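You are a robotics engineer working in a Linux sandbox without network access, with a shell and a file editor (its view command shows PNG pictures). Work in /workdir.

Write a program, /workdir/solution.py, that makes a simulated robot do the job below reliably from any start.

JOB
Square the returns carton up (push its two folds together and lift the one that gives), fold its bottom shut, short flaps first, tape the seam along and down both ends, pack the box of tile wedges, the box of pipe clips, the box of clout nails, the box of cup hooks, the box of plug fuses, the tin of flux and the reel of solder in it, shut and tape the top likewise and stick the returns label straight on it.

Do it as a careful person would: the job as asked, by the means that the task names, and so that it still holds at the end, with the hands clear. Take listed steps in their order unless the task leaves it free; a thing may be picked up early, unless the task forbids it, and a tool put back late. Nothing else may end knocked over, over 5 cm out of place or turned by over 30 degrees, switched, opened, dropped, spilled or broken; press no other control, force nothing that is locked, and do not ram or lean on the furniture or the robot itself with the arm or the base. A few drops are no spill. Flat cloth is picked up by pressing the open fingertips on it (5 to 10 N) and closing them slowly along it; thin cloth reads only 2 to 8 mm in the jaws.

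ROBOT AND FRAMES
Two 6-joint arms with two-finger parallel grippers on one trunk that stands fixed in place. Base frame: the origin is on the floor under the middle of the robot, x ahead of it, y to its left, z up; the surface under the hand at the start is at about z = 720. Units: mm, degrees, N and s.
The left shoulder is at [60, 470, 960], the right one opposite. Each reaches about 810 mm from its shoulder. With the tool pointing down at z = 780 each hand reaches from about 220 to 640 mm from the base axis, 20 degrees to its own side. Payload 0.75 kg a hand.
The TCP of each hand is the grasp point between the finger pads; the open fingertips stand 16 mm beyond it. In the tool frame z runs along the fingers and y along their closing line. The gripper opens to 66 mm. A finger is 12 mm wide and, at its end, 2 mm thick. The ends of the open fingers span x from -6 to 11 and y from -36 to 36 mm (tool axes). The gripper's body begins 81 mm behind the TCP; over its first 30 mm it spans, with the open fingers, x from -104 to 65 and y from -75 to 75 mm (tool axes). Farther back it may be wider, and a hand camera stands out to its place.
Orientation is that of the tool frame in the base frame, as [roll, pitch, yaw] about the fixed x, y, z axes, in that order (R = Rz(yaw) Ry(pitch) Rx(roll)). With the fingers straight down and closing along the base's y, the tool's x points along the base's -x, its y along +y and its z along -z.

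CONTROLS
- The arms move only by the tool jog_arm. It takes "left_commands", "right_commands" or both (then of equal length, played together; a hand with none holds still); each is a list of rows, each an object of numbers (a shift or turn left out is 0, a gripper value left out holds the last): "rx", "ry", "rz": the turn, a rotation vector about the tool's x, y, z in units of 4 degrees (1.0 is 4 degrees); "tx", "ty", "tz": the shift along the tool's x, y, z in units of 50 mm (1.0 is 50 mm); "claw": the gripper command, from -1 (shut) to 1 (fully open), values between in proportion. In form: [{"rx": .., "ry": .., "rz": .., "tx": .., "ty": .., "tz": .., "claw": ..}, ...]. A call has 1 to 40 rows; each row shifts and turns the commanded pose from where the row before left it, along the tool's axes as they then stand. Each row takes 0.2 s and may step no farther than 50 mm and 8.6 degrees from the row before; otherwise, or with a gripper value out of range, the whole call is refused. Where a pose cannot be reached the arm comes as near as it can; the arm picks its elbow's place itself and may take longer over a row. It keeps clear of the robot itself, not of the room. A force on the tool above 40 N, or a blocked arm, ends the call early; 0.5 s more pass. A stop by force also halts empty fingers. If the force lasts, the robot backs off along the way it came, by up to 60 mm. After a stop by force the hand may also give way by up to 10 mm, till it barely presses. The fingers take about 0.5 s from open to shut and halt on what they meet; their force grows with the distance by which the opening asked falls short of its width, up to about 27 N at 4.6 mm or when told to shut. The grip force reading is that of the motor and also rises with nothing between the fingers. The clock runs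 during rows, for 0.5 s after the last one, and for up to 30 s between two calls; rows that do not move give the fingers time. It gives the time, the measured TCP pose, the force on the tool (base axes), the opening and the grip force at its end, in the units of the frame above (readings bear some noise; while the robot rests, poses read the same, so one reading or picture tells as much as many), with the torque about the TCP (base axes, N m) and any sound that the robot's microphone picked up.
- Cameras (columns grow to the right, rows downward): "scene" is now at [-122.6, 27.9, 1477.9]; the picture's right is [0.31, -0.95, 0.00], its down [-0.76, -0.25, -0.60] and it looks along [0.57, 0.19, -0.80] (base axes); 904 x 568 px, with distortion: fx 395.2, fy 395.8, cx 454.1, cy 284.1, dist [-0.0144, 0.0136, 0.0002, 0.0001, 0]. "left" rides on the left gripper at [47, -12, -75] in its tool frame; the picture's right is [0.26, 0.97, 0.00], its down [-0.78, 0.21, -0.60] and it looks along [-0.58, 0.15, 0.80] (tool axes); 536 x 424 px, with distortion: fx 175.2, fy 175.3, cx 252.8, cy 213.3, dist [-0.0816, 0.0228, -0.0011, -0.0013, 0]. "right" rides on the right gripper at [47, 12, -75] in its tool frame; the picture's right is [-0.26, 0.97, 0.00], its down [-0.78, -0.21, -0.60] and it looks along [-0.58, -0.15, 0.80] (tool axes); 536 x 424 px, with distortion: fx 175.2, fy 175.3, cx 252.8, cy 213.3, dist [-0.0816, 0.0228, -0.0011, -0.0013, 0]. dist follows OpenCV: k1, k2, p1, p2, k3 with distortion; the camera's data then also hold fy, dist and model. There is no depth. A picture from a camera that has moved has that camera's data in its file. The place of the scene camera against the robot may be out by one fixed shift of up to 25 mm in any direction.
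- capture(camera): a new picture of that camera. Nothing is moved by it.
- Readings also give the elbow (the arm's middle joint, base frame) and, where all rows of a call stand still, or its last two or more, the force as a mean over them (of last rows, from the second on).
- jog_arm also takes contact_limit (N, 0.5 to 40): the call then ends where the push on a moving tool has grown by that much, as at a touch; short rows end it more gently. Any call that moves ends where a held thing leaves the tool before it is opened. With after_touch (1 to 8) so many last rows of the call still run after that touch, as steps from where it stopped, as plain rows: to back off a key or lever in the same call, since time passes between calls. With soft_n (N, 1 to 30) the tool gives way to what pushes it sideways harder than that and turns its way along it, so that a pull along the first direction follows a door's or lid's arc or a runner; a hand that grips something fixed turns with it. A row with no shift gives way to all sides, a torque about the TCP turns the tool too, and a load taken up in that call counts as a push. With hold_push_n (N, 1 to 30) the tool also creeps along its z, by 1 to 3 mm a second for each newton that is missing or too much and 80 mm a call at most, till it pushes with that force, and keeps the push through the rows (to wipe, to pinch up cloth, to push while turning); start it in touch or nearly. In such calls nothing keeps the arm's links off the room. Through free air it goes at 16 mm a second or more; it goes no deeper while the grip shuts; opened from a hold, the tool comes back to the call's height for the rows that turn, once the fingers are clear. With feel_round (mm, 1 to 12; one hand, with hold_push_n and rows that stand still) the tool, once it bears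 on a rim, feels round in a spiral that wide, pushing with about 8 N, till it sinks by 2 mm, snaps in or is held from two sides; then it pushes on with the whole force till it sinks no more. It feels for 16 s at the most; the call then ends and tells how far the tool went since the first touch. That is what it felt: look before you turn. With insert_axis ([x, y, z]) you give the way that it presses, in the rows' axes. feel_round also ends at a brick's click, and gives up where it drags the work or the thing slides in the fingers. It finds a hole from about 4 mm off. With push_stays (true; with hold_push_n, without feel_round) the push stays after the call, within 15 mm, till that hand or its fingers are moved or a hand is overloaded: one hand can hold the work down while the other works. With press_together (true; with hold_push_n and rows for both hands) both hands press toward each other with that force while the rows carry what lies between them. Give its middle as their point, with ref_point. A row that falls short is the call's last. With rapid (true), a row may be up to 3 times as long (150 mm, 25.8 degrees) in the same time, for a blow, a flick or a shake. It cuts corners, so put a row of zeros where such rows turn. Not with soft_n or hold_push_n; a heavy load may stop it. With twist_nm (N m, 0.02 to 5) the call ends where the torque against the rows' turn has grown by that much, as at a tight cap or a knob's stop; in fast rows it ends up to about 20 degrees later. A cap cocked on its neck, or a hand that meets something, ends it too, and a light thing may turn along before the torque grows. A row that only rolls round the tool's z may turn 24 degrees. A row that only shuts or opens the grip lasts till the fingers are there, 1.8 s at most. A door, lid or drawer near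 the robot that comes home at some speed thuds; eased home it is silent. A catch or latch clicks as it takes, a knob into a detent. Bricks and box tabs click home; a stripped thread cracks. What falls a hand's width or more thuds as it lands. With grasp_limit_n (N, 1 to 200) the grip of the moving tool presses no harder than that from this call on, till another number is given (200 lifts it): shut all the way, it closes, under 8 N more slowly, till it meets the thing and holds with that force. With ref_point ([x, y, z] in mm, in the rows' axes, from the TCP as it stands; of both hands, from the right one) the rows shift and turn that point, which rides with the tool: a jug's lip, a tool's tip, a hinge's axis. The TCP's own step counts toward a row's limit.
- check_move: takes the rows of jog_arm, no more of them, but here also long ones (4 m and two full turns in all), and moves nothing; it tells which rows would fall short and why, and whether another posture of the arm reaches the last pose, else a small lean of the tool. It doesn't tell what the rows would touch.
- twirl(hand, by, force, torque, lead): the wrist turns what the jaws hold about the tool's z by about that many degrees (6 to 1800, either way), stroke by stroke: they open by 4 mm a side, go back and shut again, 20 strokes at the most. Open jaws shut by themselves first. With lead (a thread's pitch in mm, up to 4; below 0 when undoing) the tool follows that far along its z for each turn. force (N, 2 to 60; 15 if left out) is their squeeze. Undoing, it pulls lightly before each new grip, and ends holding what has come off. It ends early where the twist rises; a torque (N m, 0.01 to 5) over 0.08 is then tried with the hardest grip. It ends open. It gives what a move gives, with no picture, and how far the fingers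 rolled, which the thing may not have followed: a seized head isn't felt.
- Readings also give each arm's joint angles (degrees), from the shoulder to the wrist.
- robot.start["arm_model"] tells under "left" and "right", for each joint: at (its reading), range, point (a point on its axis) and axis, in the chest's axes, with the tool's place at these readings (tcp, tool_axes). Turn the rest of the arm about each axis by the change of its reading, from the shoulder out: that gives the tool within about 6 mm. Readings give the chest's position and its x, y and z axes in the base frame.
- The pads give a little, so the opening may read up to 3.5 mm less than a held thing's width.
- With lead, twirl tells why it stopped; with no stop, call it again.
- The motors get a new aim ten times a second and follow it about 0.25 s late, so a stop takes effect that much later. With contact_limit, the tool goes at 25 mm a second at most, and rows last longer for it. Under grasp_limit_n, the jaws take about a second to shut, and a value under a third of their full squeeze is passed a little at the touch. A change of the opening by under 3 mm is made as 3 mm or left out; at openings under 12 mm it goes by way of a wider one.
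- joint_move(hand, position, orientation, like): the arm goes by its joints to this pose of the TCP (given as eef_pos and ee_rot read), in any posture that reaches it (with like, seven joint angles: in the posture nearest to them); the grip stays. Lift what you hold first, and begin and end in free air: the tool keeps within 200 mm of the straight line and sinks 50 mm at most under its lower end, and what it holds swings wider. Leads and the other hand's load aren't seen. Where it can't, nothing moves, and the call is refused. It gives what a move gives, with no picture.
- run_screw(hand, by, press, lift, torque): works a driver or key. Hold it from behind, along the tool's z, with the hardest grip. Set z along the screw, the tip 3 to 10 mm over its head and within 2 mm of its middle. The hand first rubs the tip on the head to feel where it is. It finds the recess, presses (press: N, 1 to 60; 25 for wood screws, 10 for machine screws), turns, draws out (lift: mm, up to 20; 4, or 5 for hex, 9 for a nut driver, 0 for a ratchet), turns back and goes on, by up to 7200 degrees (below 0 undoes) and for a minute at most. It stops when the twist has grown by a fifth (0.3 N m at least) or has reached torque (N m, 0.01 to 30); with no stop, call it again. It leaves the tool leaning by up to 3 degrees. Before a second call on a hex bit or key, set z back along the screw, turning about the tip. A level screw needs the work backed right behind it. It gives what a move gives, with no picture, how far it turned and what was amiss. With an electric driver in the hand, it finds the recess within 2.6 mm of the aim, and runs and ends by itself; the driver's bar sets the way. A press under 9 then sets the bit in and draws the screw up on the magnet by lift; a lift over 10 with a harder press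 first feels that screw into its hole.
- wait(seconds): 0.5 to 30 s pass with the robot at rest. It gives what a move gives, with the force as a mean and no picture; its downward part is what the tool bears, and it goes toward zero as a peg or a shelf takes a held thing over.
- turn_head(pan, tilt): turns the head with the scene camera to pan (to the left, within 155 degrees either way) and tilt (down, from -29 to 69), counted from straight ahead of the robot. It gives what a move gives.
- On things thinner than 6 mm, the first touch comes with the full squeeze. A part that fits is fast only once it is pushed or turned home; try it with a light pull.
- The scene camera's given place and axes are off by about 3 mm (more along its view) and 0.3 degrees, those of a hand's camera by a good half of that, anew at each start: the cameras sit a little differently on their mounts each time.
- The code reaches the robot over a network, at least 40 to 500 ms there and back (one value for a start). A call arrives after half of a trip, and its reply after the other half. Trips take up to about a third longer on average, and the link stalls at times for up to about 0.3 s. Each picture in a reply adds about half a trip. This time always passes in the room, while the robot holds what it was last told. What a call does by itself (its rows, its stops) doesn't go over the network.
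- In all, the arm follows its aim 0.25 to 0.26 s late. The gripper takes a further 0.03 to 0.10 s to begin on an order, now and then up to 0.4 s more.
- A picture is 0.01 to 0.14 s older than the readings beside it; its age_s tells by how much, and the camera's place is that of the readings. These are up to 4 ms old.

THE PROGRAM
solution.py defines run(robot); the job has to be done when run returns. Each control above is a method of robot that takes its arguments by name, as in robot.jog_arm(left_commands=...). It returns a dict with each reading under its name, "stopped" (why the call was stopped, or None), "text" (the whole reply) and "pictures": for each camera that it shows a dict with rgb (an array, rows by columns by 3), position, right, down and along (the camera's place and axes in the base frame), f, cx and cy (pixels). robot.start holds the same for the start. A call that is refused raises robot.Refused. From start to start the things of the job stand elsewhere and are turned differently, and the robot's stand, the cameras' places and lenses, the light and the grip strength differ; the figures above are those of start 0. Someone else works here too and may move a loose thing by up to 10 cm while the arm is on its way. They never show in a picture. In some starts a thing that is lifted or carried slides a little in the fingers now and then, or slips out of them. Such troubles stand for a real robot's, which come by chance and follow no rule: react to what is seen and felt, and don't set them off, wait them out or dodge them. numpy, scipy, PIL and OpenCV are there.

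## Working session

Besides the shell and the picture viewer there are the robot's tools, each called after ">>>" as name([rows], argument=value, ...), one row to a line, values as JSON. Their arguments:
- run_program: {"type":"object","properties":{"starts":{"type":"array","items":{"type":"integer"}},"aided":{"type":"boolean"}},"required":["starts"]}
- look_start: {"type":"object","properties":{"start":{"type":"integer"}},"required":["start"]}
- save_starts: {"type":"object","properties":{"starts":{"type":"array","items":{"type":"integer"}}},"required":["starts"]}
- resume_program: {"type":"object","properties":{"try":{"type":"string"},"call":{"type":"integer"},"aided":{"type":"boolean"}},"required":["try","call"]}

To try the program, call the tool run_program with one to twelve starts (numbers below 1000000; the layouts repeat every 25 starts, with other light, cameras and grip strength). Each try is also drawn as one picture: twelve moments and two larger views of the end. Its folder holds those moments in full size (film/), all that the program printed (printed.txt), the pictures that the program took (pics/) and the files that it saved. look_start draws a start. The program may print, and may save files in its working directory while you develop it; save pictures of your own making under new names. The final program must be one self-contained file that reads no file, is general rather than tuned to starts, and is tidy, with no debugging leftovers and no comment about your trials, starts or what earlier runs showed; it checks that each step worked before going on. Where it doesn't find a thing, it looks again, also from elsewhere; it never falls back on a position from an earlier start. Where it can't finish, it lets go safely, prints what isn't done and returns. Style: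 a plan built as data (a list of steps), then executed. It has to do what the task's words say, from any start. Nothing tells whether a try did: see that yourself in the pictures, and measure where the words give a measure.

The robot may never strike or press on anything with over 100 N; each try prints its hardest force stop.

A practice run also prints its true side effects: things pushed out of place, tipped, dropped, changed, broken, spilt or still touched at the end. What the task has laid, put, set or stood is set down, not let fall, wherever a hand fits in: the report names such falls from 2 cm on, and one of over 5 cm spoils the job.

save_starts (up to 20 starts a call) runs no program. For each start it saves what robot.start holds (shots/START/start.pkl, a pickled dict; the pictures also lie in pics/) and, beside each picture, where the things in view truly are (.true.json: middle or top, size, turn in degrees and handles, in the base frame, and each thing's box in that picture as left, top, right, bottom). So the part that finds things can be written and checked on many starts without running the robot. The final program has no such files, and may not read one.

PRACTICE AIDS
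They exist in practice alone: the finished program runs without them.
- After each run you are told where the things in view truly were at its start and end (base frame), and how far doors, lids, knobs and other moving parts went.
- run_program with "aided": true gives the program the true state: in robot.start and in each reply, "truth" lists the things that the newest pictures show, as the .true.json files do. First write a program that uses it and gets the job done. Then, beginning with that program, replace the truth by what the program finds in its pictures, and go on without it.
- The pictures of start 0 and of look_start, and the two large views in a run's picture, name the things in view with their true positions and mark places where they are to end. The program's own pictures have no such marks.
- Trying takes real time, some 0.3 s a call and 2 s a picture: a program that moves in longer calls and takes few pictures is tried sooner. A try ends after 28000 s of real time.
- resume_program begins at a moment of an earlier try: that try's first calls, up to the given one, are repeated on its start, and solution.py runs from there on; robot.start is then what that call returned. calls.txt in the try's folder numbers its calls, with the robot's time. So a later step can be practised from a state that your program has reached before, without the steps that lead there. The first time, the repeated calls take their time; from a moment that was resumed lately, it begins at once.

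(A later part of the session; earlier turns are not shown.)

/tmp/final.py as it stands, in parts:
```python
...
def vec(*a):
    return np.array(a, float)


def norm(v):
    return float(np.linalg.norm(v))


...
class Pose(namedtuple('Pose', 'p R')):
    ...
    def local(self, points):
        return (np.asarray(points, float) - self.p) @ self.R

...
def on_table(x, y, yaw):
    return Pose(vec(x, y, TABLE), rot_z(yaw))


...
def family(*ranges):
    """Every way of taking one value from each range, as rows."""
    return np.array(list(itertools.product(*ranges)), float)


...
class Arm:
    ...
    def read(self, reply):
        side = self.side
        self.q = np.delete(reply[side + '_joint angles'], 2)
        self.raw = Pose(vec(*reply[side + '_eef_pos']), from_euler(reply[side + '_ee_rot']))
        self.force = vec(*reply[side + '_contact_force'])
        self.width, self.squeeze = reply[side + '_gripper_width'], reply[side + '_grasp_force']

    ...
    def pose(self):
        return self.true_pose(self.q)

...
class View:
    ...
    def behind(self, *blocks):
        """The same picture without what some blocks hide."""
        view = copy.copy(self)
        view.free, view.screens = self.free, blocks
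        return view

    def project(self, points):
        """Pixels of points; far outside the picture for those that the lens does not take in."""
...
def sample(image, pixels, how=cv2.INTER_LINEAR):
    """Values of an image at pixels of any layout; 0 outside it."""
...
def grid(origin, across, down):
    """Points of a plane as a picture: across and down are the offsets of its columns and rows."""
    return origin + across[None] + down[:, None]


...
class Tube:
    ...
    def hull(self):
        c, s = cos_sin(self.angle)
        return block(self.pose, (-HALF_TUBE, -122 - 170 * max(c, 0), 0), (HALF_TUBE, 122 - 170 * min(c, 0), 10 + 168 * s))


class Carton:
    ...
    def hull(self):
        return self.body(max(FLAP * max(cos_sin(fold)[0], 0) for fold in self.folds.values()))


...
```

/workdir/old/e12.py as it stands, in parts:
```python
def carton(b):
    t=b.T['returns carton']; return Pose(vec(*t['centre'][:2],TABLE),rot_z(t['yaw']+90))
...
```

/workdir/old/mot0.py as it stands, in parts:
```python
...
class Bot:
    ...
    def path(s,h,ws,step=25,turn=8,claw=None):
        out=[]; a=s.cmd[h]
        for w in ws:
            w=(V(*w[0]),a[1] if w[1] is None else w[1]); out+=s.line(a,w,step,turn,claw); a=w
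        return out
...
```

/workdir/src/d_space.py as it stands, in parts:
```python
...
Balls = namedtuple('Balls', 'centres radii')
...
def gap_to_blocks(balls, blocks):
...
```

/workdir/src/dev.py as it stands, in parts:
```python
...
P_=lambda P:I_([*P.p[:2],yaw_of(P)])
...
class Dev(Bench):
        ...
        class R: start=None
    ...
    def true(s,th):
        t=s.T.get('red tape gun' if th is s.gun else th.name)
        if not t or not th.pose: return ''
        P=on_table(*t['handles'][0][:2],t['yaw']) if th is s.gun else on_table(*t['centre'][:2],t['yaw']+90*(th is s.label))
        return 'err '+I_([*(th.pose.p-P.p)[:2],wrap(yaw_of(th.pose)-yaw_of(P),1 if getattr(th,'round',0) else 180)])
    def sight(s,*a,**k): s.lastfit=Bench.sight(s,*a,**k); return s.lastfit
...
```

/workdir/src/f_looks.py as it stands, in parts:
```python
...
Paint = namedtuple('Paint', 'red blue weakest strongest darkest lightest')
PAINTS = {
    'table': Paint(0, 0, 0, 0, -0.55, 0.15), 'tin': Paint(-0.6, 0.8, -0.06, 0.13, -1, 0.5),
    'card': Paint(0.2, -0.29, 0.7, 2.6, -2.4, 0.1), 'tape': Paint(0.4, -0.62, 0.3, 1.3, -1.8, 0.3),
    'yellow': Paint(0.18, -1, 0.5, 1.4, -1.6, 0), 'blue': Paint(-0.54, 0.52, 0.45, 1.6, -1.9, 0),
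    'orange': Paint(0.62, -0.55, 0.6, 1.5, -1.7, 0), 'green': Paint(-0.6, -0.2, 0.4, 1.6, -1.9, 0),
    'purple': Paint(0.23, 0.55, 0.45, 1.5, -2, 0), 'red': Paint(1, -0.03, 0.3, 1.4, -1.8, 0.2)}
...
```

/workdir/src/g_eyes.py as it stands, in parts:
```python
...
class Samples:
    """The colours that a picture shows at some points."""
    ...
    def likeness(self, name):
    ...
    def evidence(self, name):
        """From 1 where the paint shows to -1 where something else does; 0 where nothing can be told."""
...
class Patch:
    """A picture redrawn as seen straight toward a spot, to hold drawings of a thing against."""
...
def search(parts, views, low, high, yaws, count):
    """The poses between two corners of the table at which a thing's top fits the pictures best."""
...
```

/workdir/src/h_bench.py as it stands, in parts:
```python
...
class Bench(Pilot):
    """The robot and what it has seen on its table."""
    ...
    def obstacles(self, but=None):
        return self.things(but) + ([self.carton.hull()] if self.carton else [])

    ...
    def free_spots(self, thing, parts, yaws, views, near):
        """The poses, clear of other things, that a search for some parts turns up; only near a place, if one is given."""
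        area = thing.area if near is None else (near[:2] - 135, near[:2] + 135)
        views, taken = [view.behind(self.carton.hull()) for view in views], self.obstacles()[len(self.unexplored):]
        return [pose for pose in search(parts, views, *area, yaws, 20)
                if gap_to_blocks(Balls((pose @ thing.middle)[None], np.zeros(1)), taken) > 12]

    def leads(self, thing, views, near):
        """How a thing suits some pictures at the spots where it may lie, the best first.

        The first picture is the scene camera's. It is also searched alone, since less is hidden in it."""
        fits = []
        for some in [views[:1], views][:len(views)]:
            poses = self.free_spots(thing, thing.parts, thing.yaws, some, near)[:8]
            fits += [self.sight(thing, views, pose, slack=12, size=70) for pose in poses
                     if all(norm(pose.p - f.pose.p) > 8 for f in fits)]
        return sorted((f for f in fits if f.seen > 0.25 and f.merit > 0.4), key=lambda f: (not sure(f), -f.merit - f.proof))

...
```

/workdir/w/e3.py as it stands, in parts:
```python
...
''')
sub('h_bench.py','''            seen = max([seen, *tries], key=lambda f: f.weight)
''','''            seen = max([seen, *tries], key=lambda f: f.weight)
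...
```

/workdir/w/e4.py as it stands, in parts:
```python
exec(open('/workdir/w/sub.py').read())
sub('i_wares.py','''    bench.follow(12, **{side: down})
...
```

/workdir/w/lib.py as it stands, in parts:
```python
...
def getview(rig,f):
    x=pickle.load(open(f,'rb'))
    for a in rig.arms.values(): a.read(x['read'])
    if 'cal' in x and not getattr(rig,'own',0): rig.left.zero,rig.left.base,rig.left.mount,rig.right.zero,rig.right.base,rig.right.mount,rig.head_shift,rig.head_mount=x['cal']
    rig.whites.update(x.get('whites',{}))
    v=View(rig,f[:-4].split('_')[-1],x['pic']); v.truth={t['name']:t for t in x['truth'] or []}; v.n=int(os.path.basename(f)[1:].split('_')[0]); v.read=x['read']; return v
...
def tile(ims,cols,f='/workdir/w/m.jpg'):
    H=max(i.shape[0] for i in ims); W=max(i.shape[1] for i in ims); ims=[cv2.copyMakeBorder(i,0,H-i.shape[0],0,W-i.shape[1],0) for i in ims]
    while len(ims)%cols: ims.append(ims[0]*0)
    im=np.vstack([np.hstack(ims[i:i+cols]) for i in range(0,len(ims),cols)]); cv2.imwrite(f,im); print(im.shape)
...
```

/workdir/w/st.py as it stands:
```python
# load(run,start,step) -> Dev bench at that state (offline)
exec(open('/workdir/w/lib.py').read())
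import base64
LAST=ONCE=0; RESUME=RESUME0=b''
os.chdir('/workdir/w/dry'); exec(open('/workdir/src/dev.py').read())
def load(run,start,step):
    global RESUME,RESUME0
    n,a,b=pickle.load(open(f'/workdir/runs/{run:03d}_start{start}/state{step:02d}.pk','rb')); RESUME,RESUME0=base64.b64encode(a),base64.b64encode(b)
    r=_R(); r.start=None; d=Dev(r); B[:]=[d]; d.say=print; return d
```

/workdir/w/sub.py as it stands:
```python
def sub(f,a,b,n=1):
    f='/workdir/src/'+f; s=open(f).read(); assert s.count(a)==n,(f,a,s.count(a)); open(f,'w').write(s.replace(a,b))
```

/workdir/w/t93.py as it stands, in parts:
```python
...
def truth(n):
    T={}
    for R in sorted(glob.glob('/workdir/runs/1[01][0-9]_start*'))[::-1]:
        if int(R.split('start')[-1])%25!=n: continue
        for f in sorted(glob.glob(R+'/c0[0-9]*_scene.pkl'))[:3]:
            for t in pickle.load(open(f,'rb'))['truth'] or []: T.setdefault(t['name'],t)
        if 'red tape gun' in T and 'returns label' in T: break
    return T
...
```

View /workdir/w/m.jpg

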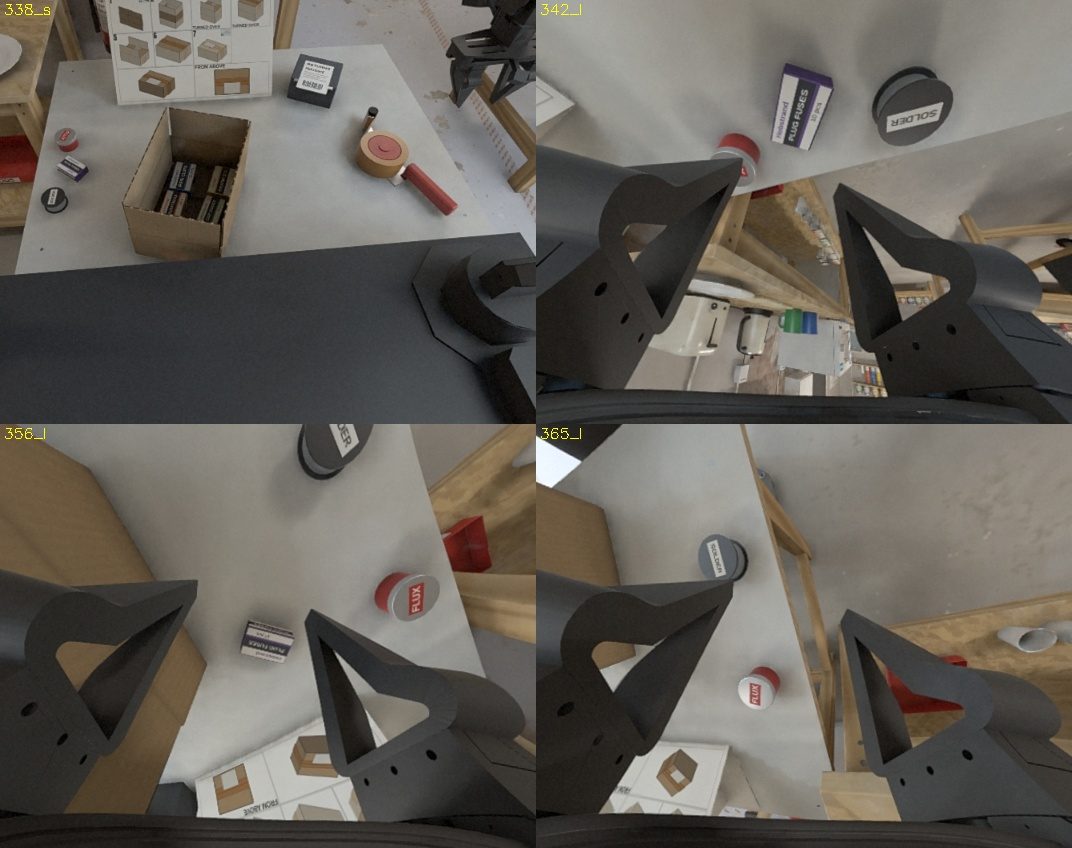

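```bash
cd /workdir; cat w/tip2.py | head -50; cat w/lib.py | head -40; sed -n 1,100p src/dev.py; sed -n 1,88p src/f_looks.py; ls runs/129_start301 | tr '\n' ' '
```

```text
exec(open('/workdir/w/st.py').read())
import ast,time
from multiprocessing import Pool
def case(a):
    s,n,c,t,tilted=a
    b=load(128,s,1); b.say=lambda *a:None; d=f'/workdir/runs/128_start{s}'
    vs=[getview(b,f) for f in sorted(glob.glob(d+'/c*.pkl')) if c<=int(os.path.basename(f)[1:4])<=c+(8 if tilted else 0)][:3]
    T=vs[0].truth
    for w in b.wares:
        tt=T.get(w.name); w.pose=on_table(*tt['centre'][:2],tt['yaw']) if tt and tt['centre'][2]>700 else None
        if tt and tt['tilt']>45 and tt['tilt']<135: w.boxes=[((-12,-12,0),(12,12,45))]
    w=b.wares[n]; w.pose=None; near=vec(*t['centre'])+vec(40,-30,0); o=[]; t0=time.time()
    F=Bench.stance_leads(b,w,vs,near)
    for i,(f,st) in enumerate(F):
        k=[np.array_equal(st,x) for x in w.stances].index(True); o.append((not sure(f),-f.weight*(1+f.merit),k,f"{k}:{'S' if sure(f) else '-'}q{f.quality:.2f} m{f.merit:.2f} p{f.proof:.2f} w{f.weight*1000:.0f} d{norm(f.pose.p[:2]-t['centre'][:2]):.0f}",f,st))
    o.sort(key=lambda x:x[:3]); ims=[]; o=[x for i,x in enumerate(o) if x[2] not in [y[2] for y in o[:i]]]
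    if not o: return f'{s} w{n} none',[]
    f,st=o[0][4:]; w.lay(st)
    for v in vs:
        P=Patch(v,(f.pose.p+25*Z),70,130); tk=np.linspace(-70,70,130)[:,None]
        im=sample(v.rgb,v.project(grid(f.pose.p+25*Z,tk*P.pose.R[:,0],tk*P.pose.R[:,1])))[:,:,::-1].copy(); im=(255*(im/255.)**0.7).astype(np.uint8)
        cv=P.draw(w.parts,f.pose).reshape(130,130); e=(cv!=np.roll(cv,1,0))|(cv!=np.roll(cv,1,1)); im[e]=(0,255,255) if sure(f) else (0,0,255); cv2.putText(im,f'{s} w{n}',(3,12),0,0.45,(255,255,0),1); ims.append(im)
    ims+=[ims[0]*0]*(3-len(ims))
    h=t['centre'][2]-720; kind='flat' if t['tilt']<10 else 'UP' if t['tilt']>170 else 'lean' if t['tilt']<80 else 'side' if h<27 and abs(2*h-w.shape[1])<4 else 'end' if abs(2*h-w.shape[0])<4 else 'other'
    return f"{s} w{n} {kind:5} v{len(vs)} {time.time()-t0:.0f}s "+' | '.join(x[3] for x in o[:3]),ims
cases=[]
for s in range(8):
    for l in open(f'/workdir/runs/128_start{s}/log.txt'):
        if l.startswith('DROPPED'):
            p=l.split(' ',3); t=ast.literal_eval(p[3])
            if t['centre'][2]>700 and (t['tilt']>20 or 'all' in sys.argv): cases.append((s,int(p[1]),int(p[2]),t,t['tilt']>20))
with Pool(2) as P:
    I=[]
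    for r,ims in P.imap(case,cases): print(r,flush=True); I+=ims
tile(I,9)
import glob,pickle,sys,os
for f in sorted(glob.glob('/workdir/src/[a-z]_*.py')): exec(compile(open(f).read(),f,'exec'))
np.set_printoptions(linewidth=200,suppress=True,precision=2)
def rundir(run): return run if isinstance(run,str) else sorted(glob.glob(f'/workdir/runs/{int(run):03d}_*'))[-1]
def recs(run):
    f=open(rundir(run)+'/rec.pk','rb')
    while True:
        try: yield pickle.load(f)
        except EOFError: return
class _R: pass
def fakerig(start=None):
    r=_R(); r.start=start or pickle.load(open('/workdir/shots/7/start.pkl','rb')); return Rig(r)
def getview(rig,f):
    x=pickle.load(open(f,'rb'))
    for a in rig.arms.values(): a.read(x['read'])
    if 'cal' in x and not getattr(rig,'own',0): rig.left.zero,rig.left.base,rig.left.mount,rig.right.zero,rig.right.base,rig.right.mount,rig.head_shift,rig.head_mount=x['cal']
    rig.whites.update(x.get('whites',{}))
    v=View(rig,f[:-4].split('_')[-1],x['pic']); v.truth={t['name']:t for t in x['truth'] or []}; v.n=int(os.path.basename(f)[1:].split('_')[0]); v.read=x['read']; return v
def getviews(rig,run,pat='*'): return [getview(rig,f) for f in sorted(glob.glob(f'{rundir(run)}/c{pat}.pkl'))]
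def tile(ims,cols,f='/workdir/w/m.jpg'):
    H=max(i.shape[0] for i in ims); W=max(i.shape[1] for i in ims); ims=[cv2.copyMakeBorder(i,0,H-i.shape[0],0,W-i.shape[1],0) for i in ims]
    while len(ims)%cols: ims.append(ims[0]*0)
    im=np.vstack([np.hstack(ims[i:i+cols]) for i in range(0,len(ims),cols)]); cv2.imwrite(f,im); print(im.shape)
import json
def picview(rig,run,name):
    f=sorted(glob.glob(f'/workdir/runs/{run}/pics/{name}*.png'))[0]; d=json.load(open(f[:-4]+'.json')); d['rgb']=cv2.imread(f)[:,:,::-1].copy()
    v=View(rig,f[:-4].split('_')[-1],d); v.n=int(os.path.basename(f).split('_')[0]); return v

# ======== DEV ONLY
import pickle,base64,time,traceback,io,sys
I_=lambda v:','.join('%d'%round(x) for x in v)
P_=lambda P:I_([*P.p[:2],yaw_of(P)])
def getcal(s): return [s.left.zero,s.left.base,s.left.mount,s.right.zero,s.right.base,s.right.mount,s.head_shift,s.head_mount]
class PK(pickle.Pickler):
    def persistent_id(s,o):
        if isinstance(o,type) and globals().get(o.__name__) is o and o.__module__==Pose.__module__: return o.__name__
        if isinstance(o,Thing): return 'thing:'+o.name
        if isinstance(o,Load):
            for n in('NO_LOAD','GUN_LOAD','LABEL_LOAD'):
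                if o is globals()[n]: return n
class UPK(pickle.Unpickler):
    def persistent_load(s,n): return type('F',(),{'__new__':lambda *a:None}) if n=='Fit' else s.things[n[6:]] if n.startswith('thing:') else globals()[n]
class Dev(Bench):
    def __init__(s,robot):
        s.n=0; s.snd=[]; s.log=open('log.txt','w'); s.T={}; s.last=robot.start; s.tag=''; s.first=0
        if not RESUME: Bench.__init__(s,robot); return
        class R: start=None
        u=UPK(io.BytesIO(base64.b64decode(RESUME))); last=pickle.load(io.BytesIO(base64.b64decode(RESUME0))); R.start=last; Bench.__init__(s,R); s.robot=robot
        u.things={t.name:t for t in(s.gun,s.label,*s.wares)}; st=u.load()
        for h in SIDES: s.arms[h].__dict__.update(st['arms'][h].__dict__)
        for n,d in st['things'].items(): u.things[n].__dict__.update(d)
        s.__dict__.update(st['own']); s.last=last
    def keep(s,i):
        s.first=i; skip=('robot','log','texts','arms','left','right','wares','gun','label','last','lastfit')
        st=dict(arms=s.arms,things={t.name:{k:v for k,v in t.__dict__.items() if k in('pose','slot','last','upset')} for t in(s.gun,s.label,*s.wares)},own={k:v for k,v in s.__dict__.items() if k not in skip})
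        f=io.BytesIO(); PK(f).dump(st); pickle.dump((s.n,f.getvalue(),pickle.dumps(s.plain())),open(f'state{i:02d}.pk','wb'))
    def plain(s): return {k:v for k,v in s.last.items() if k not in('pictures','truth','arm_model')}
    def say(s,*a): print(*a,file=s.log,flush=True)
    def call(s,control,**k):
        s.n+=1
        try: r=Bench.call(s,control,**k)
        except s.robot.Refused as e: s.say('   REFUSED',control,str(e)[:200]); raise
        if 'left_eef_pos' in r: s.last=r
        s.snd+=['SHORT '+v[:6]+v[-32:] for k_,v in r.items() if 'out of reach' in k_]
        s.texts=getattr(s,'texts',None) or open('texts.txt','w'); print(s.n,control,{k_:v for k_,v in r.items() if isinstance(v,str) or k_=='stopped'},file=s.texts,flush=True)
        if r.get('heard'): s.snd.append('heard:'+r['heard'][:60])
        if control=='capture':
            for t in r.get('truth') or []: s.T[t['name']]=dict(t,seen=s.n)
            c=k['camera']; pickle.dump(dict(cal=getcal(s),pic=r['pictures'][c],truth=r.get('truth'),read=s.plain(),whites=dict(s.whites)),open(f'c{s.n:03d}_{c}.pkl','wb'))
            o=[]
            for n,t in s.T.items():
                if t['seen']!=s.n or c!='scene': continue
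                if n=='returns carton': o.append(f"C {I_(t['centre'])} y{t['yaw']:.0f} t{t['tilt']}")
                elif 'now' in t: o.append(''.join(w[0] for w in n.split()[2:])+f"={t['now']:.0f}")
            s.say(f'   [{s.n}{c[0]}]',*sorted(o))
        return r
    def show(s,hs):
        snd,s.snd=s.snd,[]; f=sys._getframe(2)
        while f.f_code.co_name in('play','follow','tread','move','approach','reach_for','retreat','grip'): f=f.f_back
        s.say(s.n,s.tag or f.f_code.co_name,*[f"{h[0].upper()} {I_(a.pose.p)} e {I_(a.pose.p-a.goal.p)} r{a.pose.angle_to(a.goal):.0f}{' Q'+I_(a.q-a.aim) if np.abs(a.q-a.aim).max()>8 else ''} F {I_(a.force)} w{a.width:.0f}" for h in hs for a in [s.arms[h]]],*snd); s.tag=''
    def play(s,rows,tries=3):
        try: Bench.play(s,rows,tries)
        except Trouble as e: s.say('   TROUBLE',str(e)[:150]); s.show(list(rows)); raise
        s.show(list(rows))
    def grip(s,**k): Bench.grip(s,**k); s.tag='grip'; s.show(list(k))
    def true(s,th):
        t=s.T.get('red tape gun' if th is s.gun else th.name)
        if not t or not th.pose: return ''
        P=on_table(*t['handles'][0][:2],t['yaw']) if th is s.gun else on_table(*t['centre'][:2],t['yaw']+90*(th is s.label))
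        return 'err '+I_([*(th.pose.p-P.p)[:2],wrap(yaw_of(th.pose)-yaw_of(P),1 if getattr(th,'round',0) else 180)])
    def sight(s,*a,**k): s.lastfit=Bench.sight(s,*a,**k); return s.lastfit
    def confirm(s,th,view):
        was=th.pose
        try: return Bench.confirm(s,th,view)
        finally: now,th.pose=th.pose,s.lastfit.pose; s.say('   hand sees',th.name,'q%.2f'%s.lastfit.quality,P_(was),'->',P_(s.lastfit.pose),s.true(th)); th.pose=now
    def find(s,th,views):
        Bench.find(s,th,views); s.say('   find',th.name,len(views),P_(th.pose)+' q%.2f m%.2f p%.2f'%s.lastfit[2:5],s.true(th))
    def leads(s,th,views,near):
        L=Bench.leads(s,th,views,near)
        if not L or not sure(L[0]): s.say('   leads',th.name,len(views),[P_(f.pose)+' q%.2f m%.2f p%.2f s%.2f'%f[2:6] for f in L[:2]])
        return L
    def sight_carton(s,*a,**k): f=Bench.sight_carton(s,*a,**k); s.say('   carton',P_(s.carton.pose),'->',P_(f.pose),I_(f.shape),'q%.2f'%f.quality); return f
def _wrap(name,tell):
    f=globals()[name]
    def g(*a,**k): r=f(*a,**k); tell(r,*a); return r
    globals()[name]=g
B=[]
_wrap('tape_cover',lambda r,*a:B[0].say('   cover %.2f'%r))
_wrap('stuck_label',lambda r,*a:B[0].say('   label',I_([*B[0].carton.pose.local(r.pose.p)[:2],wrap(yaw_of(r.pose)-yaw_of(B[0].carton.pose),180)]),'q%.2f'%r.quality))
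_wrap('calibrate',lambda r,*a:B[0].say('   calibrated',r))
_wrap('sight_tube',lambda r,b:b.say('   tube',P_(b.carton.pose),'%.0f'%b.carton.angle))
def run(robot):
    b=Dev(robot); B[:]=[b]; globals()['print']=lambda *a,**k:(__import__('builtins').print(*a,**k),k or b.say('!!',*a))
    try:
        for i,step in list(enumerate(PLAN))[b.first:LAST+1]:
            b.keep(i); b.say(f"== {i} {step.words} n={b.n} t={b.last.get('t',0):.0f} cpu={time.process_time():.0f}")
            if ONCE: step=step._replace(tries=ONCE)
            if not carry_out(b,step): print('FAILED at',i); give_up(b); return
        b.keep(i+1); b.say(f"== end n={b.n} t={b.last.get('t',0):.0f} cpu={time.process_time():.0f}"); print('done')
    except Exception: b.say(traceback.format_exc()[-900:]); print('CRASH',traceback.format_exc()[-200:])
_wrap('feel_table',lambda r,b,p:b.say('   felt',p.side,np.round(b.arms[p.side].base,1)))
def resync(b):
    for a in b.arms.values(): a.read(b.robot.start); a.restart(); a.opening=a.width if a.width>3 else 0
    b.rest()
_take=take_gun
def take_gun(b):
    _take(b); b.capture('scene')


# ---------------------------------------------------------------- what things look like

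# A paint is a hue (log red and log blue over green), and ranges of its strength and of its log brightness,
# all against the colour of the table.
Paint = namedtuple('Paint', 'red blue weakest strongest darkest lightest')
PAINTS = {
    'table': Paint(0, 0, 0, 0, -0.55, 0.15), 'tin': Paint(-0.6, 0.8, -0.06, 0.13, -1, 0.5),
    'card': Paint(0.2, -0.29, 0.7, 2.6, -2.4, 0.1), 'tape': Paint(0.4, -0.62, 0.3, 1.3, -1.8, 0.3),
    'yellow': Paint(0.18, -1, 0.5, 1.4, -1.6, 0), 'blue': Paint(-0.54, 0.52, 0.45, 1.6, -1.9, 0),
    'orange': Paint(0.62, -0.55, 0.6, 1.5, -1.7, 0), 'green': Paint(-0.6, -0.2, 0.4, 1.6, -1.9, 0),
    'purple': Paint(0.23, 0.55, 0.45, 1.5, -2, 0), 'red': Paint(1, -0.03, 0.3, 1.4, -1.8, 0.2)}
PATCHY = ('tin', 'light', 'print', 'yellow', 'blue', 'orange', 'green', 'purple')
# A shade is the log brightness at which it begins, and how much farther it is beyond doubt.
SHADES = {'pale': (-0.18, 0.35), 'print': (-0.35, 0.35), 'light': (-0.5, 0.25),
          'dim': (-0.22, -0.42), 'dark': (-0.5, -0.35), 'sooty': (-0.3, -0.35)}
Part = namedtuple('Part', 'paint points facing', defaults=(None,))


def drum(x, y, radius, zs):
    return np.array([[x + radius * c, y + radius * s, z] for c, s in map(cos_sin, range(0, 360, 20)) for z in zs])


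def corners(box):
    return box.pose @ (family((-1, 1), (-1, 1), (-1, 1)) * box.half)


def plate(length, width, z):
    return family((-length / 2, length / 2), (-width / 2, width / 2), (z,))


def box_parts(size, paint):
    """A small box: coloured ends, and a white top and sides with a dark band along them."""
    length, width, top = size
    ends = (-length / 2, length / 2)
    return [Part(paint, family(ends, (-width / 2, width / 2), (0, top))),
            *(Part(name, family(ends, (s * width / 2,), (f * top, top - f * top)), s * Y)
              for s in (1, -1) for name, f in ((None, 0), ('dim', 0.3))),
            Part(None, plate(length, width, top), Z), Part('pale', plate(length - 4, width - 4, top), Z),
            Part(None, plate(length, 0.52 * width, top), Z), Part('dim', plate(length, 0.4 * width, top), Z)]


def tin_parts(size, paint):
    radius, top = size[0] / 2, size[2]
    body = drum(0, 0, radius, (top - 6, 0))
    return [Part(paint, body), Part(None, drum(0, 0, radius, (top - 6, top))), Part(paint, body, -Z),
            Part('tin', drum(0, 0, radius - 2, (top,)), Z), Part(None, plate(37, 22, top), Z), Part(paint, plate(33, 17, top), Z)]


def reel_parts(size, paint):
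    radius, top = size[0] / 2, size[2]
    lower, upper = drum(0, 0, radius, (0, 2)), drum(0, 0, radius, (top - 2, top))
    return [Part(paint, lower), Part(paint, upper), Part(None, drum(0, 0, radius - 3, (2, top - 2))), Part('dark', lower, -Z),
            Part(paint, upper, Z), Part(None, plate(42, 19, top), Z), Part('print', plate(38, 14, top), Z)]


# Light spots all round a reel tell it from a shadow.
HALO = [Part('light', drum(*38 * vec(*cos_sin(bearing)), 6, (0,))) for bearing in range(0, 360, 45)]


# The gun lies on its side; its axes start on the table under the handle, with x toward the nose.
GUN_LIFT = 29.0
GUN_PARTS = [Part('red', family((-58, 68), (-11, 11), (14, 44))), Part('dim', drum(235, -34, 11, (4, 54))),
             Part('tape', drum(131, 25, 54, (4, 54))), Part(None, drum(131, 25, 53, (54,))),
             Part('red', drum(131, 25, 37, (55,)))]
# The label's axes start under its middle, with x toward the feeder that it stands out from.
LABEL_LIFT = 75.0
LABEL_PARTS = [Part('dark', family((-25, 83), (-59, 59), (0, LABEL_LIFT - 1))), Part('pale', plate(114, 76, LABEL_LIFT), Z),
               Part(None, plate(100, 64, LABEL_LIFT), Z)]


def tube_parts(angle):
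    """The carton lying open-ended on its front wall, with its side walls raised by an angle toward -y."""
    c, s = cos_sin(abs(angle))
    ring = np.array([(120, 2), (-120, 2), (-120 - 170 * c - 2 * s, 6 + 170 * s), (120 - 170 * c + 2 * s, 6 + 170 * s)])
    return [Part('card', np.array([(x, y, z + dz) for x in (-reach, reach) for y, z in (ring[i - 1], ring[i]) for dz in (-2, 2)]))
            for i, reach in enumerate((133, 137, 133, 137))]


def carton_parts(top, folds):
    """The standing carton. What it holds, and its label, are left undrawn."""
    carton = Carton(WORLD, top)
    parts = [Part('card', family((-HALF_LENGTH, HALF_LENGTH), (-HALF_WIDTH, HALF_WIDTH), (0, top - 2)))]
    for flap, fold in folds.items():
        half = HALF_WIDTH - 2 if flap in SHORT else HALF_LENGTH - 1
        parts.append(Part('card', carton.flap(flap, min(fold, 90)) @ family((0,), (-half, half), (0, FLAP - 2))))
    return parts + [Part(None, family((-100, 100), (-68, 68), (25, top)))] * (top == UPRIGHT)
c006_scene.pkl c008_left.pkl c010_left.pkl c012_left.pkl c014_left.pkl c016_left.pkl c018_left.pkl c020_left.pkl c022_left.pkl c024_left.pkl c026_left.pkl c028_left.pkl c030_left.pkl c033_right.pkl c035_right.pkl c037_right.pkl c039_right.pkl c041_right.pkl c043_right.pkl c045_right.pkl c047_right.pkl c049_right.pkl c051_right.pkl c053_right.pkl c055_right.pkl c057_scene.pkl c058_scene.pkl c059_scene.pkl c062_left.pkl c064_left.pkl c074_scene.pkl c077_left.pkl c079_left.pkl c089_scene.pkl c094_scene.pkl c097_right.pkl c099_scene.pkl c100_scene.pkl c108_scene.pkl c109_scene.pkl c110_scene.pkl c111_scene.pkl c134_scene.pkl c137_left.pkl c139_scene.pkl c149_scene.pkl c150_scene.pkl c162_scene.pkl c167_scene.pkl c176_scene.pkl c177_scene.pkl c178_scene.pkl c184_right.pkl c188_right.pkl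 c192_scene.pkl c195_scene.pkl c223_scene.pkl c226_right.pkl c228_scene.pkl c238_scene.pkl c239_scene.pkl c241_left.pkl c243_left.pkl c253_scene.pkl c254_scene.pkl c257_left.pkl c259_left.pkl c270_scene.pkl c271_scene.pkl c274_right.pkl c276_right.pkl c286_scene.pkl c287_scene.pkl c290_left.pkl c292_left.pkl c302_scene.pkl c303_scene.pkl c306_left.pkl c308_left.pkl c317_scene.pkl c320_left.pkl c323_left.pkl c326_left.pkl c329_left.pkl c332_left.pkl c336_right.pkl c339_right.pkl c342_left.pkl c345_left.pkl c348_left.pkl c351_left.pkl c354_left.pkl c357_right.pkl c360_right.pkl c362_scene.pkl c364_left.pkl c367_left.pkl c370_left.pkl c373_left.pkl c376_left.pkl c379_right.pkl c382_right.pkl c385_left.pkl c388_left.pkl c391_left.pkl c394_left.pkl c397_left.pkl c400_right.pkl c403_right.pkl c405_scene.pkl c407_left.pkl c410_left.pkl c413_left.pkl c416_left.pkl c419_left.pkl c422_right.pkl c425_right.pkl c428_left.pkl c431_left.pkl c434_left.pkl c437_left.pkl c440_left.pkl c443_right.pkl c446_right.pkl c448_scene.pkl c450_left.pkl c453_left.pkl c456_left.pkl c459_left.pkl c462_left.pkl c465_right.pkl c468_right.pkl c471_left.pkl c474_left.pkl c477_left.pkl c480_left.pkl c483_left.pkl c486_right.pkl c489_right.pkl c491_scene.pkl c493_left.pkl c496_left.pkl c499_left.pkl c502_left.pkl c505_left.pkl c508_right.pkl c511_right.pkl c514_left.pkl c517_left.pkl c520_left.pkl c523_left.pkl c526_left.pkl c529_right.pkl c532_right.pkl c534_scene.pkl c536_left.pkl c539_left.pkl c542_left.pkl c545_left.pkl c548_left.pkl c551_right.pkl c554_right.pkl c557_left.pkl c560_left.pkl c563_left.pkl c566_left.pkl c569_left.pkl c572_left.pkl c575_right.pkl c578_right.pkl c580_scene.pkl c582_left.pkl c585_left.pkl c588_left.pkl c591_left.pkl c594_left.pkl c597_right.pkl c600_right.pkl c603_left.pkl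 c606_left.pkl c609_left.pkl c612_left.pkl c615_left.pkl c618_right.pkl c621_right.pkl c624_left.pkl calls.txt film film.png log.txt pics printed.txt solution.py state00.pk state01.pk state02.pk state03.pk state04.pk state05.pk state06.pk state07.pk state08.pk state09.pk state10.pk state11.pk state12.pk texts.txt 
```

```bash
cd /workdir; cat > w/hid.py <<'E'
exec(open('/workdir/w/st.py').read())
ims=[]
for s,cs,true in((301,(317,320,332,342),(505,111,-148)),(298,(296,299,311,323),(514,14,-6))):
    b=load(129,s,12); b.say=lambda *a:None; d=f'/workdir/runs/129_start{s}'
    vs=[getview(b,glob.glob(d+f'/c{c:03d}_*.pkl')[0]) for c in cs]
    w=b.wares[4]; P=on_table(*true); w.pose=None; H=b.carton.hull()
    print(s,'hull',H.pose.p,H.half,'local',H.pose.local(P.p),'gap',gap_to_blocks(Balls((P@w.middle)[None],np.zeros(1)),b.obstacles()), [round(float(gap_to_blocks(Balls((P@w.middle)[None],np.zeros(1)),[o]))) for o in b.obstacles()],b.high)
    for v in vs:
        f=Bench.sight(b,w,[v],P); print(v.n,v.camera,v.pose.p,'q%.2f m%.2f p%.2f s%.2f'%f[2:6],f.pose.p-P.p)
        vb=v.behind(H); Pa=Patch(vb,P.p+15*Z,70,200); tk=np.linspace(-70,70,200)[:,None]
        im=sample(v.rgb,v.project(grid(P.p+15*Z,tk*Pa.pose.R[:,0],tk*Pa.pose.R[:,1])))[:,:,::-1].copy(); im=(255*(im/255.)**0.7).astype(np.uint8)
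        e=Pa.samples.evidence('purple'); ims+=[im,np.repeat((127+127*e).astype(np.uint8)[...,None],3,2)]
    for some in (vs[:1],vs[:2],vs):
        print([P_(p) for p in search(w.parts,[v.behind(H) for v in some],*w.area,w.yaws,20)])
        print('  free',[P_(p) for p in b.free_spots(w,w.parts,w.yaws,some,None)][:8])
tile(ims,4)
E
python3 w/hid.py
```

```text
301 hull [339.29 -22.97 815.5 ] [124.   89.   95.5] local [-111.24 -181.76  -95.5 ] gap 92.75612324476242 [100, 100, 100, 100, 100, 100, 100, 100, 93] [672.85 303.73]
317 scene [-113.36   -7.76 1476.02] q0.06 m-0.13 p-0.51 s0.77 [-5.11 -0.97  0.  ]
320 left [412.12 169.43 932.02] q0.40 m0.37 p-0.35 s1.00 [-3.4   1.06  0.  ]
332 left [436.36 211.67 876.88] q0.37 m0.94 p0.00 s1.00 [-3.5   0.86  0.  ]
342 left [322.99 152.66 879.01] q0.30 m0.52 p0.03 s1.00 [-2.5  1.6  0. ]
['394,300,0', '502,112,30', '722,-116,0', '294,340,0', '690,516,90', '714,-192,165', '314,516,90', '658,-156,90', '646,340,0', '470,340,0', '314,456,90', '702,168,0', '746,92,0', '658,-88,90', '754,340,0', '658,120,90', '710,64,60', '746,-340,150', '390,264,15', '686,-152,90']
  free ['502,112,30', '294,340,0', '314,516,90', '658,-156,90', '646,340,0', '470,340,0', '314,456,90', '658,-88,90']
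['502,112,30', '398,300,0', '722,-116,0', '658,-156,90', '294,340,0', '658,-92,90', '658,-40,90', '690,516,90', '658,24,90', '714,-192,165', '314,516,90', '710,20,135', '682,340,0', '314,456,90', '702,168,0', '746,92,0', '706,60,60', '754,340,0', '658,104,90', '382,268,0']
  free ['502,112,30', '658,-156,90', '294,340,0', '658,-92,90', '658,-40,90', '658,24,90', '314,516,90', '314,456,90']
['502,112,30', '698,-184,135', '698,-116,135', '710,20,135', '398,300,0', '706,60,45', '294,340,0', '690,516,90', '690,168,0', '314,516,90', '682,340,0', '314,456,90', '530,264,135', '654,-188,90', '754,340,0', '382,268,0', '758,84,0', '654,-88,90', '674,-244,120', '758,-116,0']
  free ['502,112,30', '294,340,0', '314,516,90', '314,456,90', '654,-188,90', '654,-88,90']
298 hull [342.53 -19.81 815.5 ] [124.   89.   95.5] local [-149.98  -89.75  -95.5 ] gap 25.986002317114163 [100, 100, 100, 100, 100, 100, 100, 86, 26] [664.51 416.65]
296 scene [-119.07   -6.42 1470.67] q0.50 m1.00 p0.00 s0.00 [0. 0. 0.]
299 left [425.83 240.11 867.98] q0.62 m1.15 p0.24 s0.79 [ 3.25 -7.75  0.  ]
311 left [435.03 223.26 868.98] q0.63 m1.16 p0.21 s0.82 [ 3.55 -7.5   0.  ]
323 left [359.32 161.1  874.64] q0.65 m1.29 p0.35 s0.44 [ 4.55 -7.63  0.  ]
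['734,-336,0', '774,-292,90', '722,-36,0', '630,-296,90', '618,432,0', '222,364,90', '510,432,0', '718,-112,165', '322,516,90', '662,-288,90', '746,176,0', '662,-28,90', '730,-236,0', '666,-132,90', '658,176,90', '666,-108,90', '330,436,0', '738,92,0', '710,144,60', '222,276,90']
  free ['734,-336,0', '774,-292,90', '618,432,0', '222,364,90', '510,432,0', '322,516,90', '662,-28,90', '658,176,90']
['526,8,0', '710,-120,135', '650,36,90', '730,-336,0', '618,432,0', '702,-40,135', '742,-156,135', '222,364,90', '510,432,0', '322,516,90', '746,176,0', '610,48,105', '658,176,90', '662,-76,90', '330,436,0', '738,92,0', '710,144,60', '222,276,90', '778,-308,105', '598,-168,90']
  free ['526,8,0', '730,-336,0', '618,432,0', '222,364,90', '510,432,0', '322,516,90', '658,176,90', '662,-76,90']
['526,8,0', '710,-120,135', '650,36,90', '706,-44,135', '690,-76,90', '522,36,0', '714,100,150', '618,432,0', '614,44,120', '690,244,0', '222,364,90', '510,432,0', '710,132,45', '762,172,0', '322,516,90', '778,-308,120', '330,436,0', '662,-92,90', '222,276,90', '598,-176,90']
  free ['526,8,0', '522,36,0', '618,432,0', '222,364,90', '510,432,0', '322,516,90', '778,-308,120', '330,436,0']
(800, 800, 3)
```

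View /workdir/w/m.jpg

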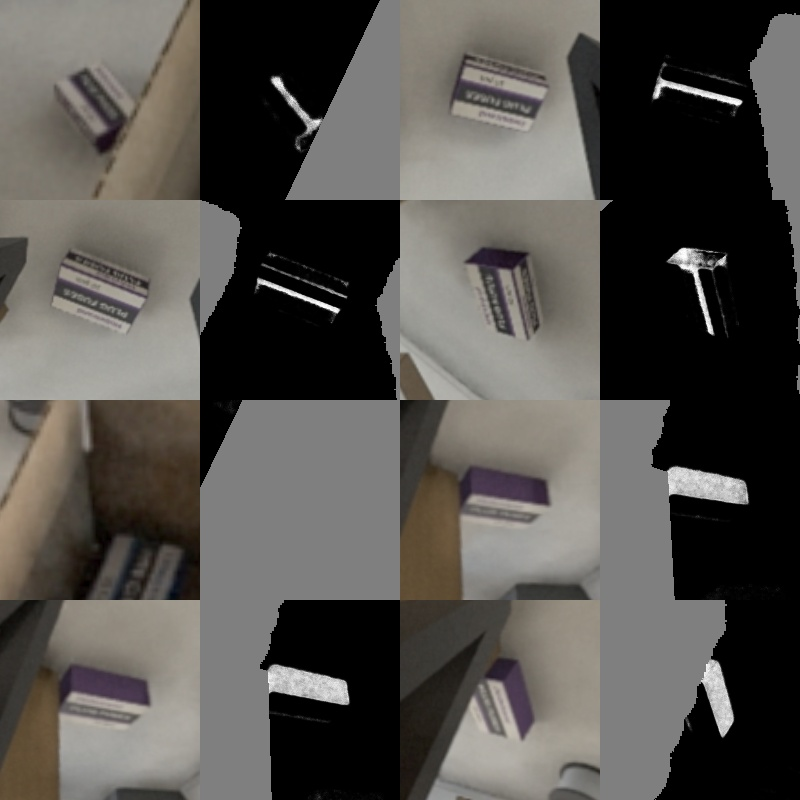

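```bash
cd /workdir; cat > w/hid2.py <<'E'
exec(open('/workdir/w/st.py').read())
for s,lo,true in((301,317,(502,112,-148)),(298,345,(491,101,-4))):
    b=load(129,s,12); b.say=lambda *a:None; d=f'/workdir/runs/129_start{s}'
    fs=[f for f in sorted(glob.glob(d+'/c*.pkl')) if int(os.path.basename(f)[1:4])>=lo][:22]
    w=b.wares[4]; P=on_table(*true); H=b.carton.hull()
    for f in fs:
        v=getview(b,f).behind(H); t=v.truth.get(w.name)
        if not t or norm(vec(*t['centre'][:2])-true[:2])>10: continue
        Q=Bench.sight(b,w,[v],P); o=[]
        for e in(1,-1):
            if (Q.pose.local(v.pose.p)[0]-30*e)*e>40:
                S=Samples(v,(Q.pose@family((30*e,),np.linspace(-14,14,6),np.linspace(5,17,4))).reshape(6,4,3))
                if S.seen.mean()>0.6: o.append('r%.2f b%.2f l%.2f like%.2f'%(np.median(S.red),np.median(S.blue),np.median(S.light),np.median(S.likeness('purple'))))
        print(s,v.n,v.camera,'q%.2f m%.2f p%.2f s%.2f'%Q[2:6],Q.pose.local(v.pose.p).round(),o)
E
python3 w/hid2.py; sed -n 425,470p runs/129_start298/log.txt | grep -v travel | cut -c1-160
```

```text
301 317 scene q0.07 m-0.10 p-0.50 s0.77 [ 577. -238.  756.] []
301 320 left q0.40 m0.37 p-0.36 s1.00 [ 45. -96. 212.] []
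301 323 left q0.50 m1.00 p0.00 s0.00 [ -45. -377.  163.] []
301 326 left q0.50 m1.00 p0.00 s0.00 [  52. -231.  162.] []
301 329 left q0.50 m1.00 p0.00 s0.00 [-108. -273.  214.] []
301 332 left q0.40 m0.98 p0.00 s1.00 [   3. -119.  157.] []
301 336 right q0.50 m1.00 p0.00 s0.00 [231. 301. 207.] []
301 339 right q0.50 m1.00 p0.00 s0.00 [470. 333. 214.] []
301 342 left q0.29 m0.53 p0.04 s1.00 [ 131. -129.  159.] ['r0.42 b0.59 l-2.10 like0.56']
301 345 left q0.50 m1.00 p0.00 s0.00 [  -3. -212.  202.] []
301 348 left q0.50 m1.00 p0.00 s0.00 [ 150. -244.  219.] []
301 351 left q0.50 m1.00 p0.00 s0.00 [   4. -203.  214.] []
301 354 left q0.37 m0.94 p0.00 s1.00 [   3. -121.  157.] []
301 357 right q0.38 m0.93 p0.00 s0.39 [291. 335. 149.] []
301 360 right q0.50 m1.00 p0.00 s0.00 [470. 332. 215.] []
301 362 scene q0.07 m-0.10 p-0.50 s0.77 [ 577. -238.  756.] []
301 364 left q0.56 m0.88 p0.11 s1.00 [ -52. -131.  160.] []
301 367 left q0.52 m1.04 p0.00 s0.18 [ -79. -429.  163.] []
301 370 left q0.50 m1.00 p0.00 s0.00 [  55. -230.  161.] []
301 373 left q0.50 m1.00 p0.00 s0.00 [-107. -272.  213.] []
301 376 left q0.39 m0.96 p0.00 s1.00 [   1. -119.  156.] []
301 379 right q0.50 m1.00 p0.00 s0.00 [296. 230. 153.] []
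329 grip L 515,21,800 e 2,1,0 r0 F -3,3,2 w0
330 drag L 513,172,798 e 0,2,-2 r0 F 4,-2,-4 w0
   [332s] C 368,61,772 y-21 t90 btf=-0
   carton 342,-20,160 -> 341,-22,159  q0.71
   carton 342,-20,160 -> 341,-22,159  q0.71
   carton 342,-20,160 -> 341,-22,159  q0.71
   carton 342,-20,160 -> 342,-22,159  q0.71
   carton 342,-20,160 -> 341,-22,159  q0.70
   carton 342,-20,160 -> 341,-21,159 1,0 q0.72
   stances 1 []
334 grip L 403,141,807 e 0,-1,0 r0 F -3,2,1 w66
   [335l]
   stances 2 ['0 517,8,-7 q0.69 m1.13 w11']
   [338l]
   [341l]
   stances 3 []
   [344l]
   [347l]
   [350l]
   [353l]
   [356r]
   [359r]
   stances 10 []
   UPSET box of plug fuses None 60,40,22 true [514.0, 14.0, 731.0] -6.0 0
   leads box of plug fuses 1 []
```

```bash
cd /workdir; cp -r src old/src_run129; python3 - <<'E'
exec(open('/workdir/w/sub.py').read())
sub('f_looks.py',"'purple': Paint(0.23, 0.55, 0.45, 1.5, -2, 0)","'purple': Paint(0.25, 0.55, 0.45, 1.5, -2.5, 0)")
sub('h_bench.py',"if f.seen > 0.25 and f.merit > 0.4), key","if f.seen > 0.25 and f.merit > 0.2), key")
E
cat > w/hid3.py <<'E'
exec(open('/workdir/w/st.py').read())
from multiprocessing import Pool
NEW=PAINTS['purple']; OLD=Paint(0.23, 0.55, 0.45, 1.5, -2, 0)
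def case(s):
    b=load(129,s,1); b.say=lambda *a:None; d=f'/workdir/runs/129_start{s}'; b.own=1
    vs=[getview(b,f) for f in sorted(glob.glob(d+'/c*.pkl')) if int(os.path.basename(f)[1:4])<=58]
    vs=[v for v in vs if v.camera=='scene'][-1:]+[v for v in vs if v.camera!='scene']
    w=b.wares[4]; was=w.pose; w.pose=None; o=[]
    for p in OLD,NEW:
        PAINTS['purple']=p; L=Bench.leads(b,w,vs,None); S=Bench.sight(b,w,vs[:1],was)
        o.append(' '.join('[d%.0f q%.2f m%.2f p%.2f]'%(norm(f.pose.p-was.p),*f[2:5]) for f in L[:2])+' scene q%.2f'%S.quality)
    return f'{s} '+'  ||  '.join(o)
def hid(a):
    s,cs=a; b=load(129,s,12); b.say=lambda *a:None; d=f'/workdir/runs/129_start{s}'; PAINTS['purple']=NEW
    vs=[getview(b,glob.glob(d+f'/c{c:03d}_*.pkl')[0]) for c in cs]; w=b.wares[4]; w.pose=None
    return f'{s} {cs} '+' '.join('[%s q%.2f m%.2f p%.2f]'%(P_(f.pose),*f[2:5]) for f in Bench.leads(b,w,vs,None)[:2])
with Pool(2) as P:
    for r in P.imap(hid,[(301,(317,320)),(301,(317,342)),(301,(317,320,323,326,329,332,336,339))]): print(r,flush=True)
    for r in P.imap(case,[304,300,302,296,297,298,299,301,303,293]): print(r,flush=True)
E
timeout 150 python3 w/hid3.py
```

```text
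301 (317, 320) [655,53,86 q0.05 m0.26 p0.00] [501,111,32 q0.31 m0.20 p-0.33]
301 (317, 342) [503,112,31 q0.28 m0.52 p0.21] [655,-137,85 q0.14 m0.44 p0.00]
301 (317, 320, 323, 326, 329, 332, 336, 339) [501,111,33 q0.32 m0.39 p0.00]
304 [d1 q0.64 m1.25 p0.59] scene q0.71  ||  [d1 q0.65 m1.31 p0.58] scene q0.71
300 [d1 q0.60 m1.20 p0.50] scene q0.63  ||  [d1 q0.60 m1.24 p0.55] scene q0.64
302 [d1 q0.64 m1.23 p0.62] [d29 q0.13 m0.48 p0.00] scene q0.64  ||  [d1 q0.64 m1.19 p0.57] [d29 q0.13 m0.48 p0.00] scene q0.64
296 [d0 q0.62 m1.29 p0.70] scene q0.66  ||  [d0 q0.62 m1.29 p0.72] scene q0.66
297 [d0 q0.66 m1.07 p0.46] [d29 q0.33 m0.27 p0.00] scene q0.71  ||  [d2 q0.63 m1.20 p0.74] [d29 q0.33 m0.28 p0.00] scene q0.72
298 [d1 q0.67 m1.38 p0.73] scene q0.68  ||  [d1 q0.67 m1.37 p0.69] scene q0.67
299 [d0 q0.66 m0.77 p0.03] [d566 q0.08 m0.21 p0.00] scene q0.70  ||  [d0 q0.66 m0.77 p0.15] [d566 q0.08 m0.21 p0.00] scene q0.70
301 [d0 q0.66 m1.35 p0.74] scene q0.74  ||  [d1 q0.66 m1.35 p0.70] scene q0.72
303 [d1 q0.66 m1.33 p0.67] [d439 q0.08 m0.42 p0.00] scene q0.69  ||  [d1 q0.65 m1.33 p0.71] [d439 q0.08 m0.42 p0.00] scene q0.68
293 [d0 q0.68 m1.26 p0.62] scene q0.70  ||  [d1 q0.70 m1.33 p0.65] scene q0.70
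```

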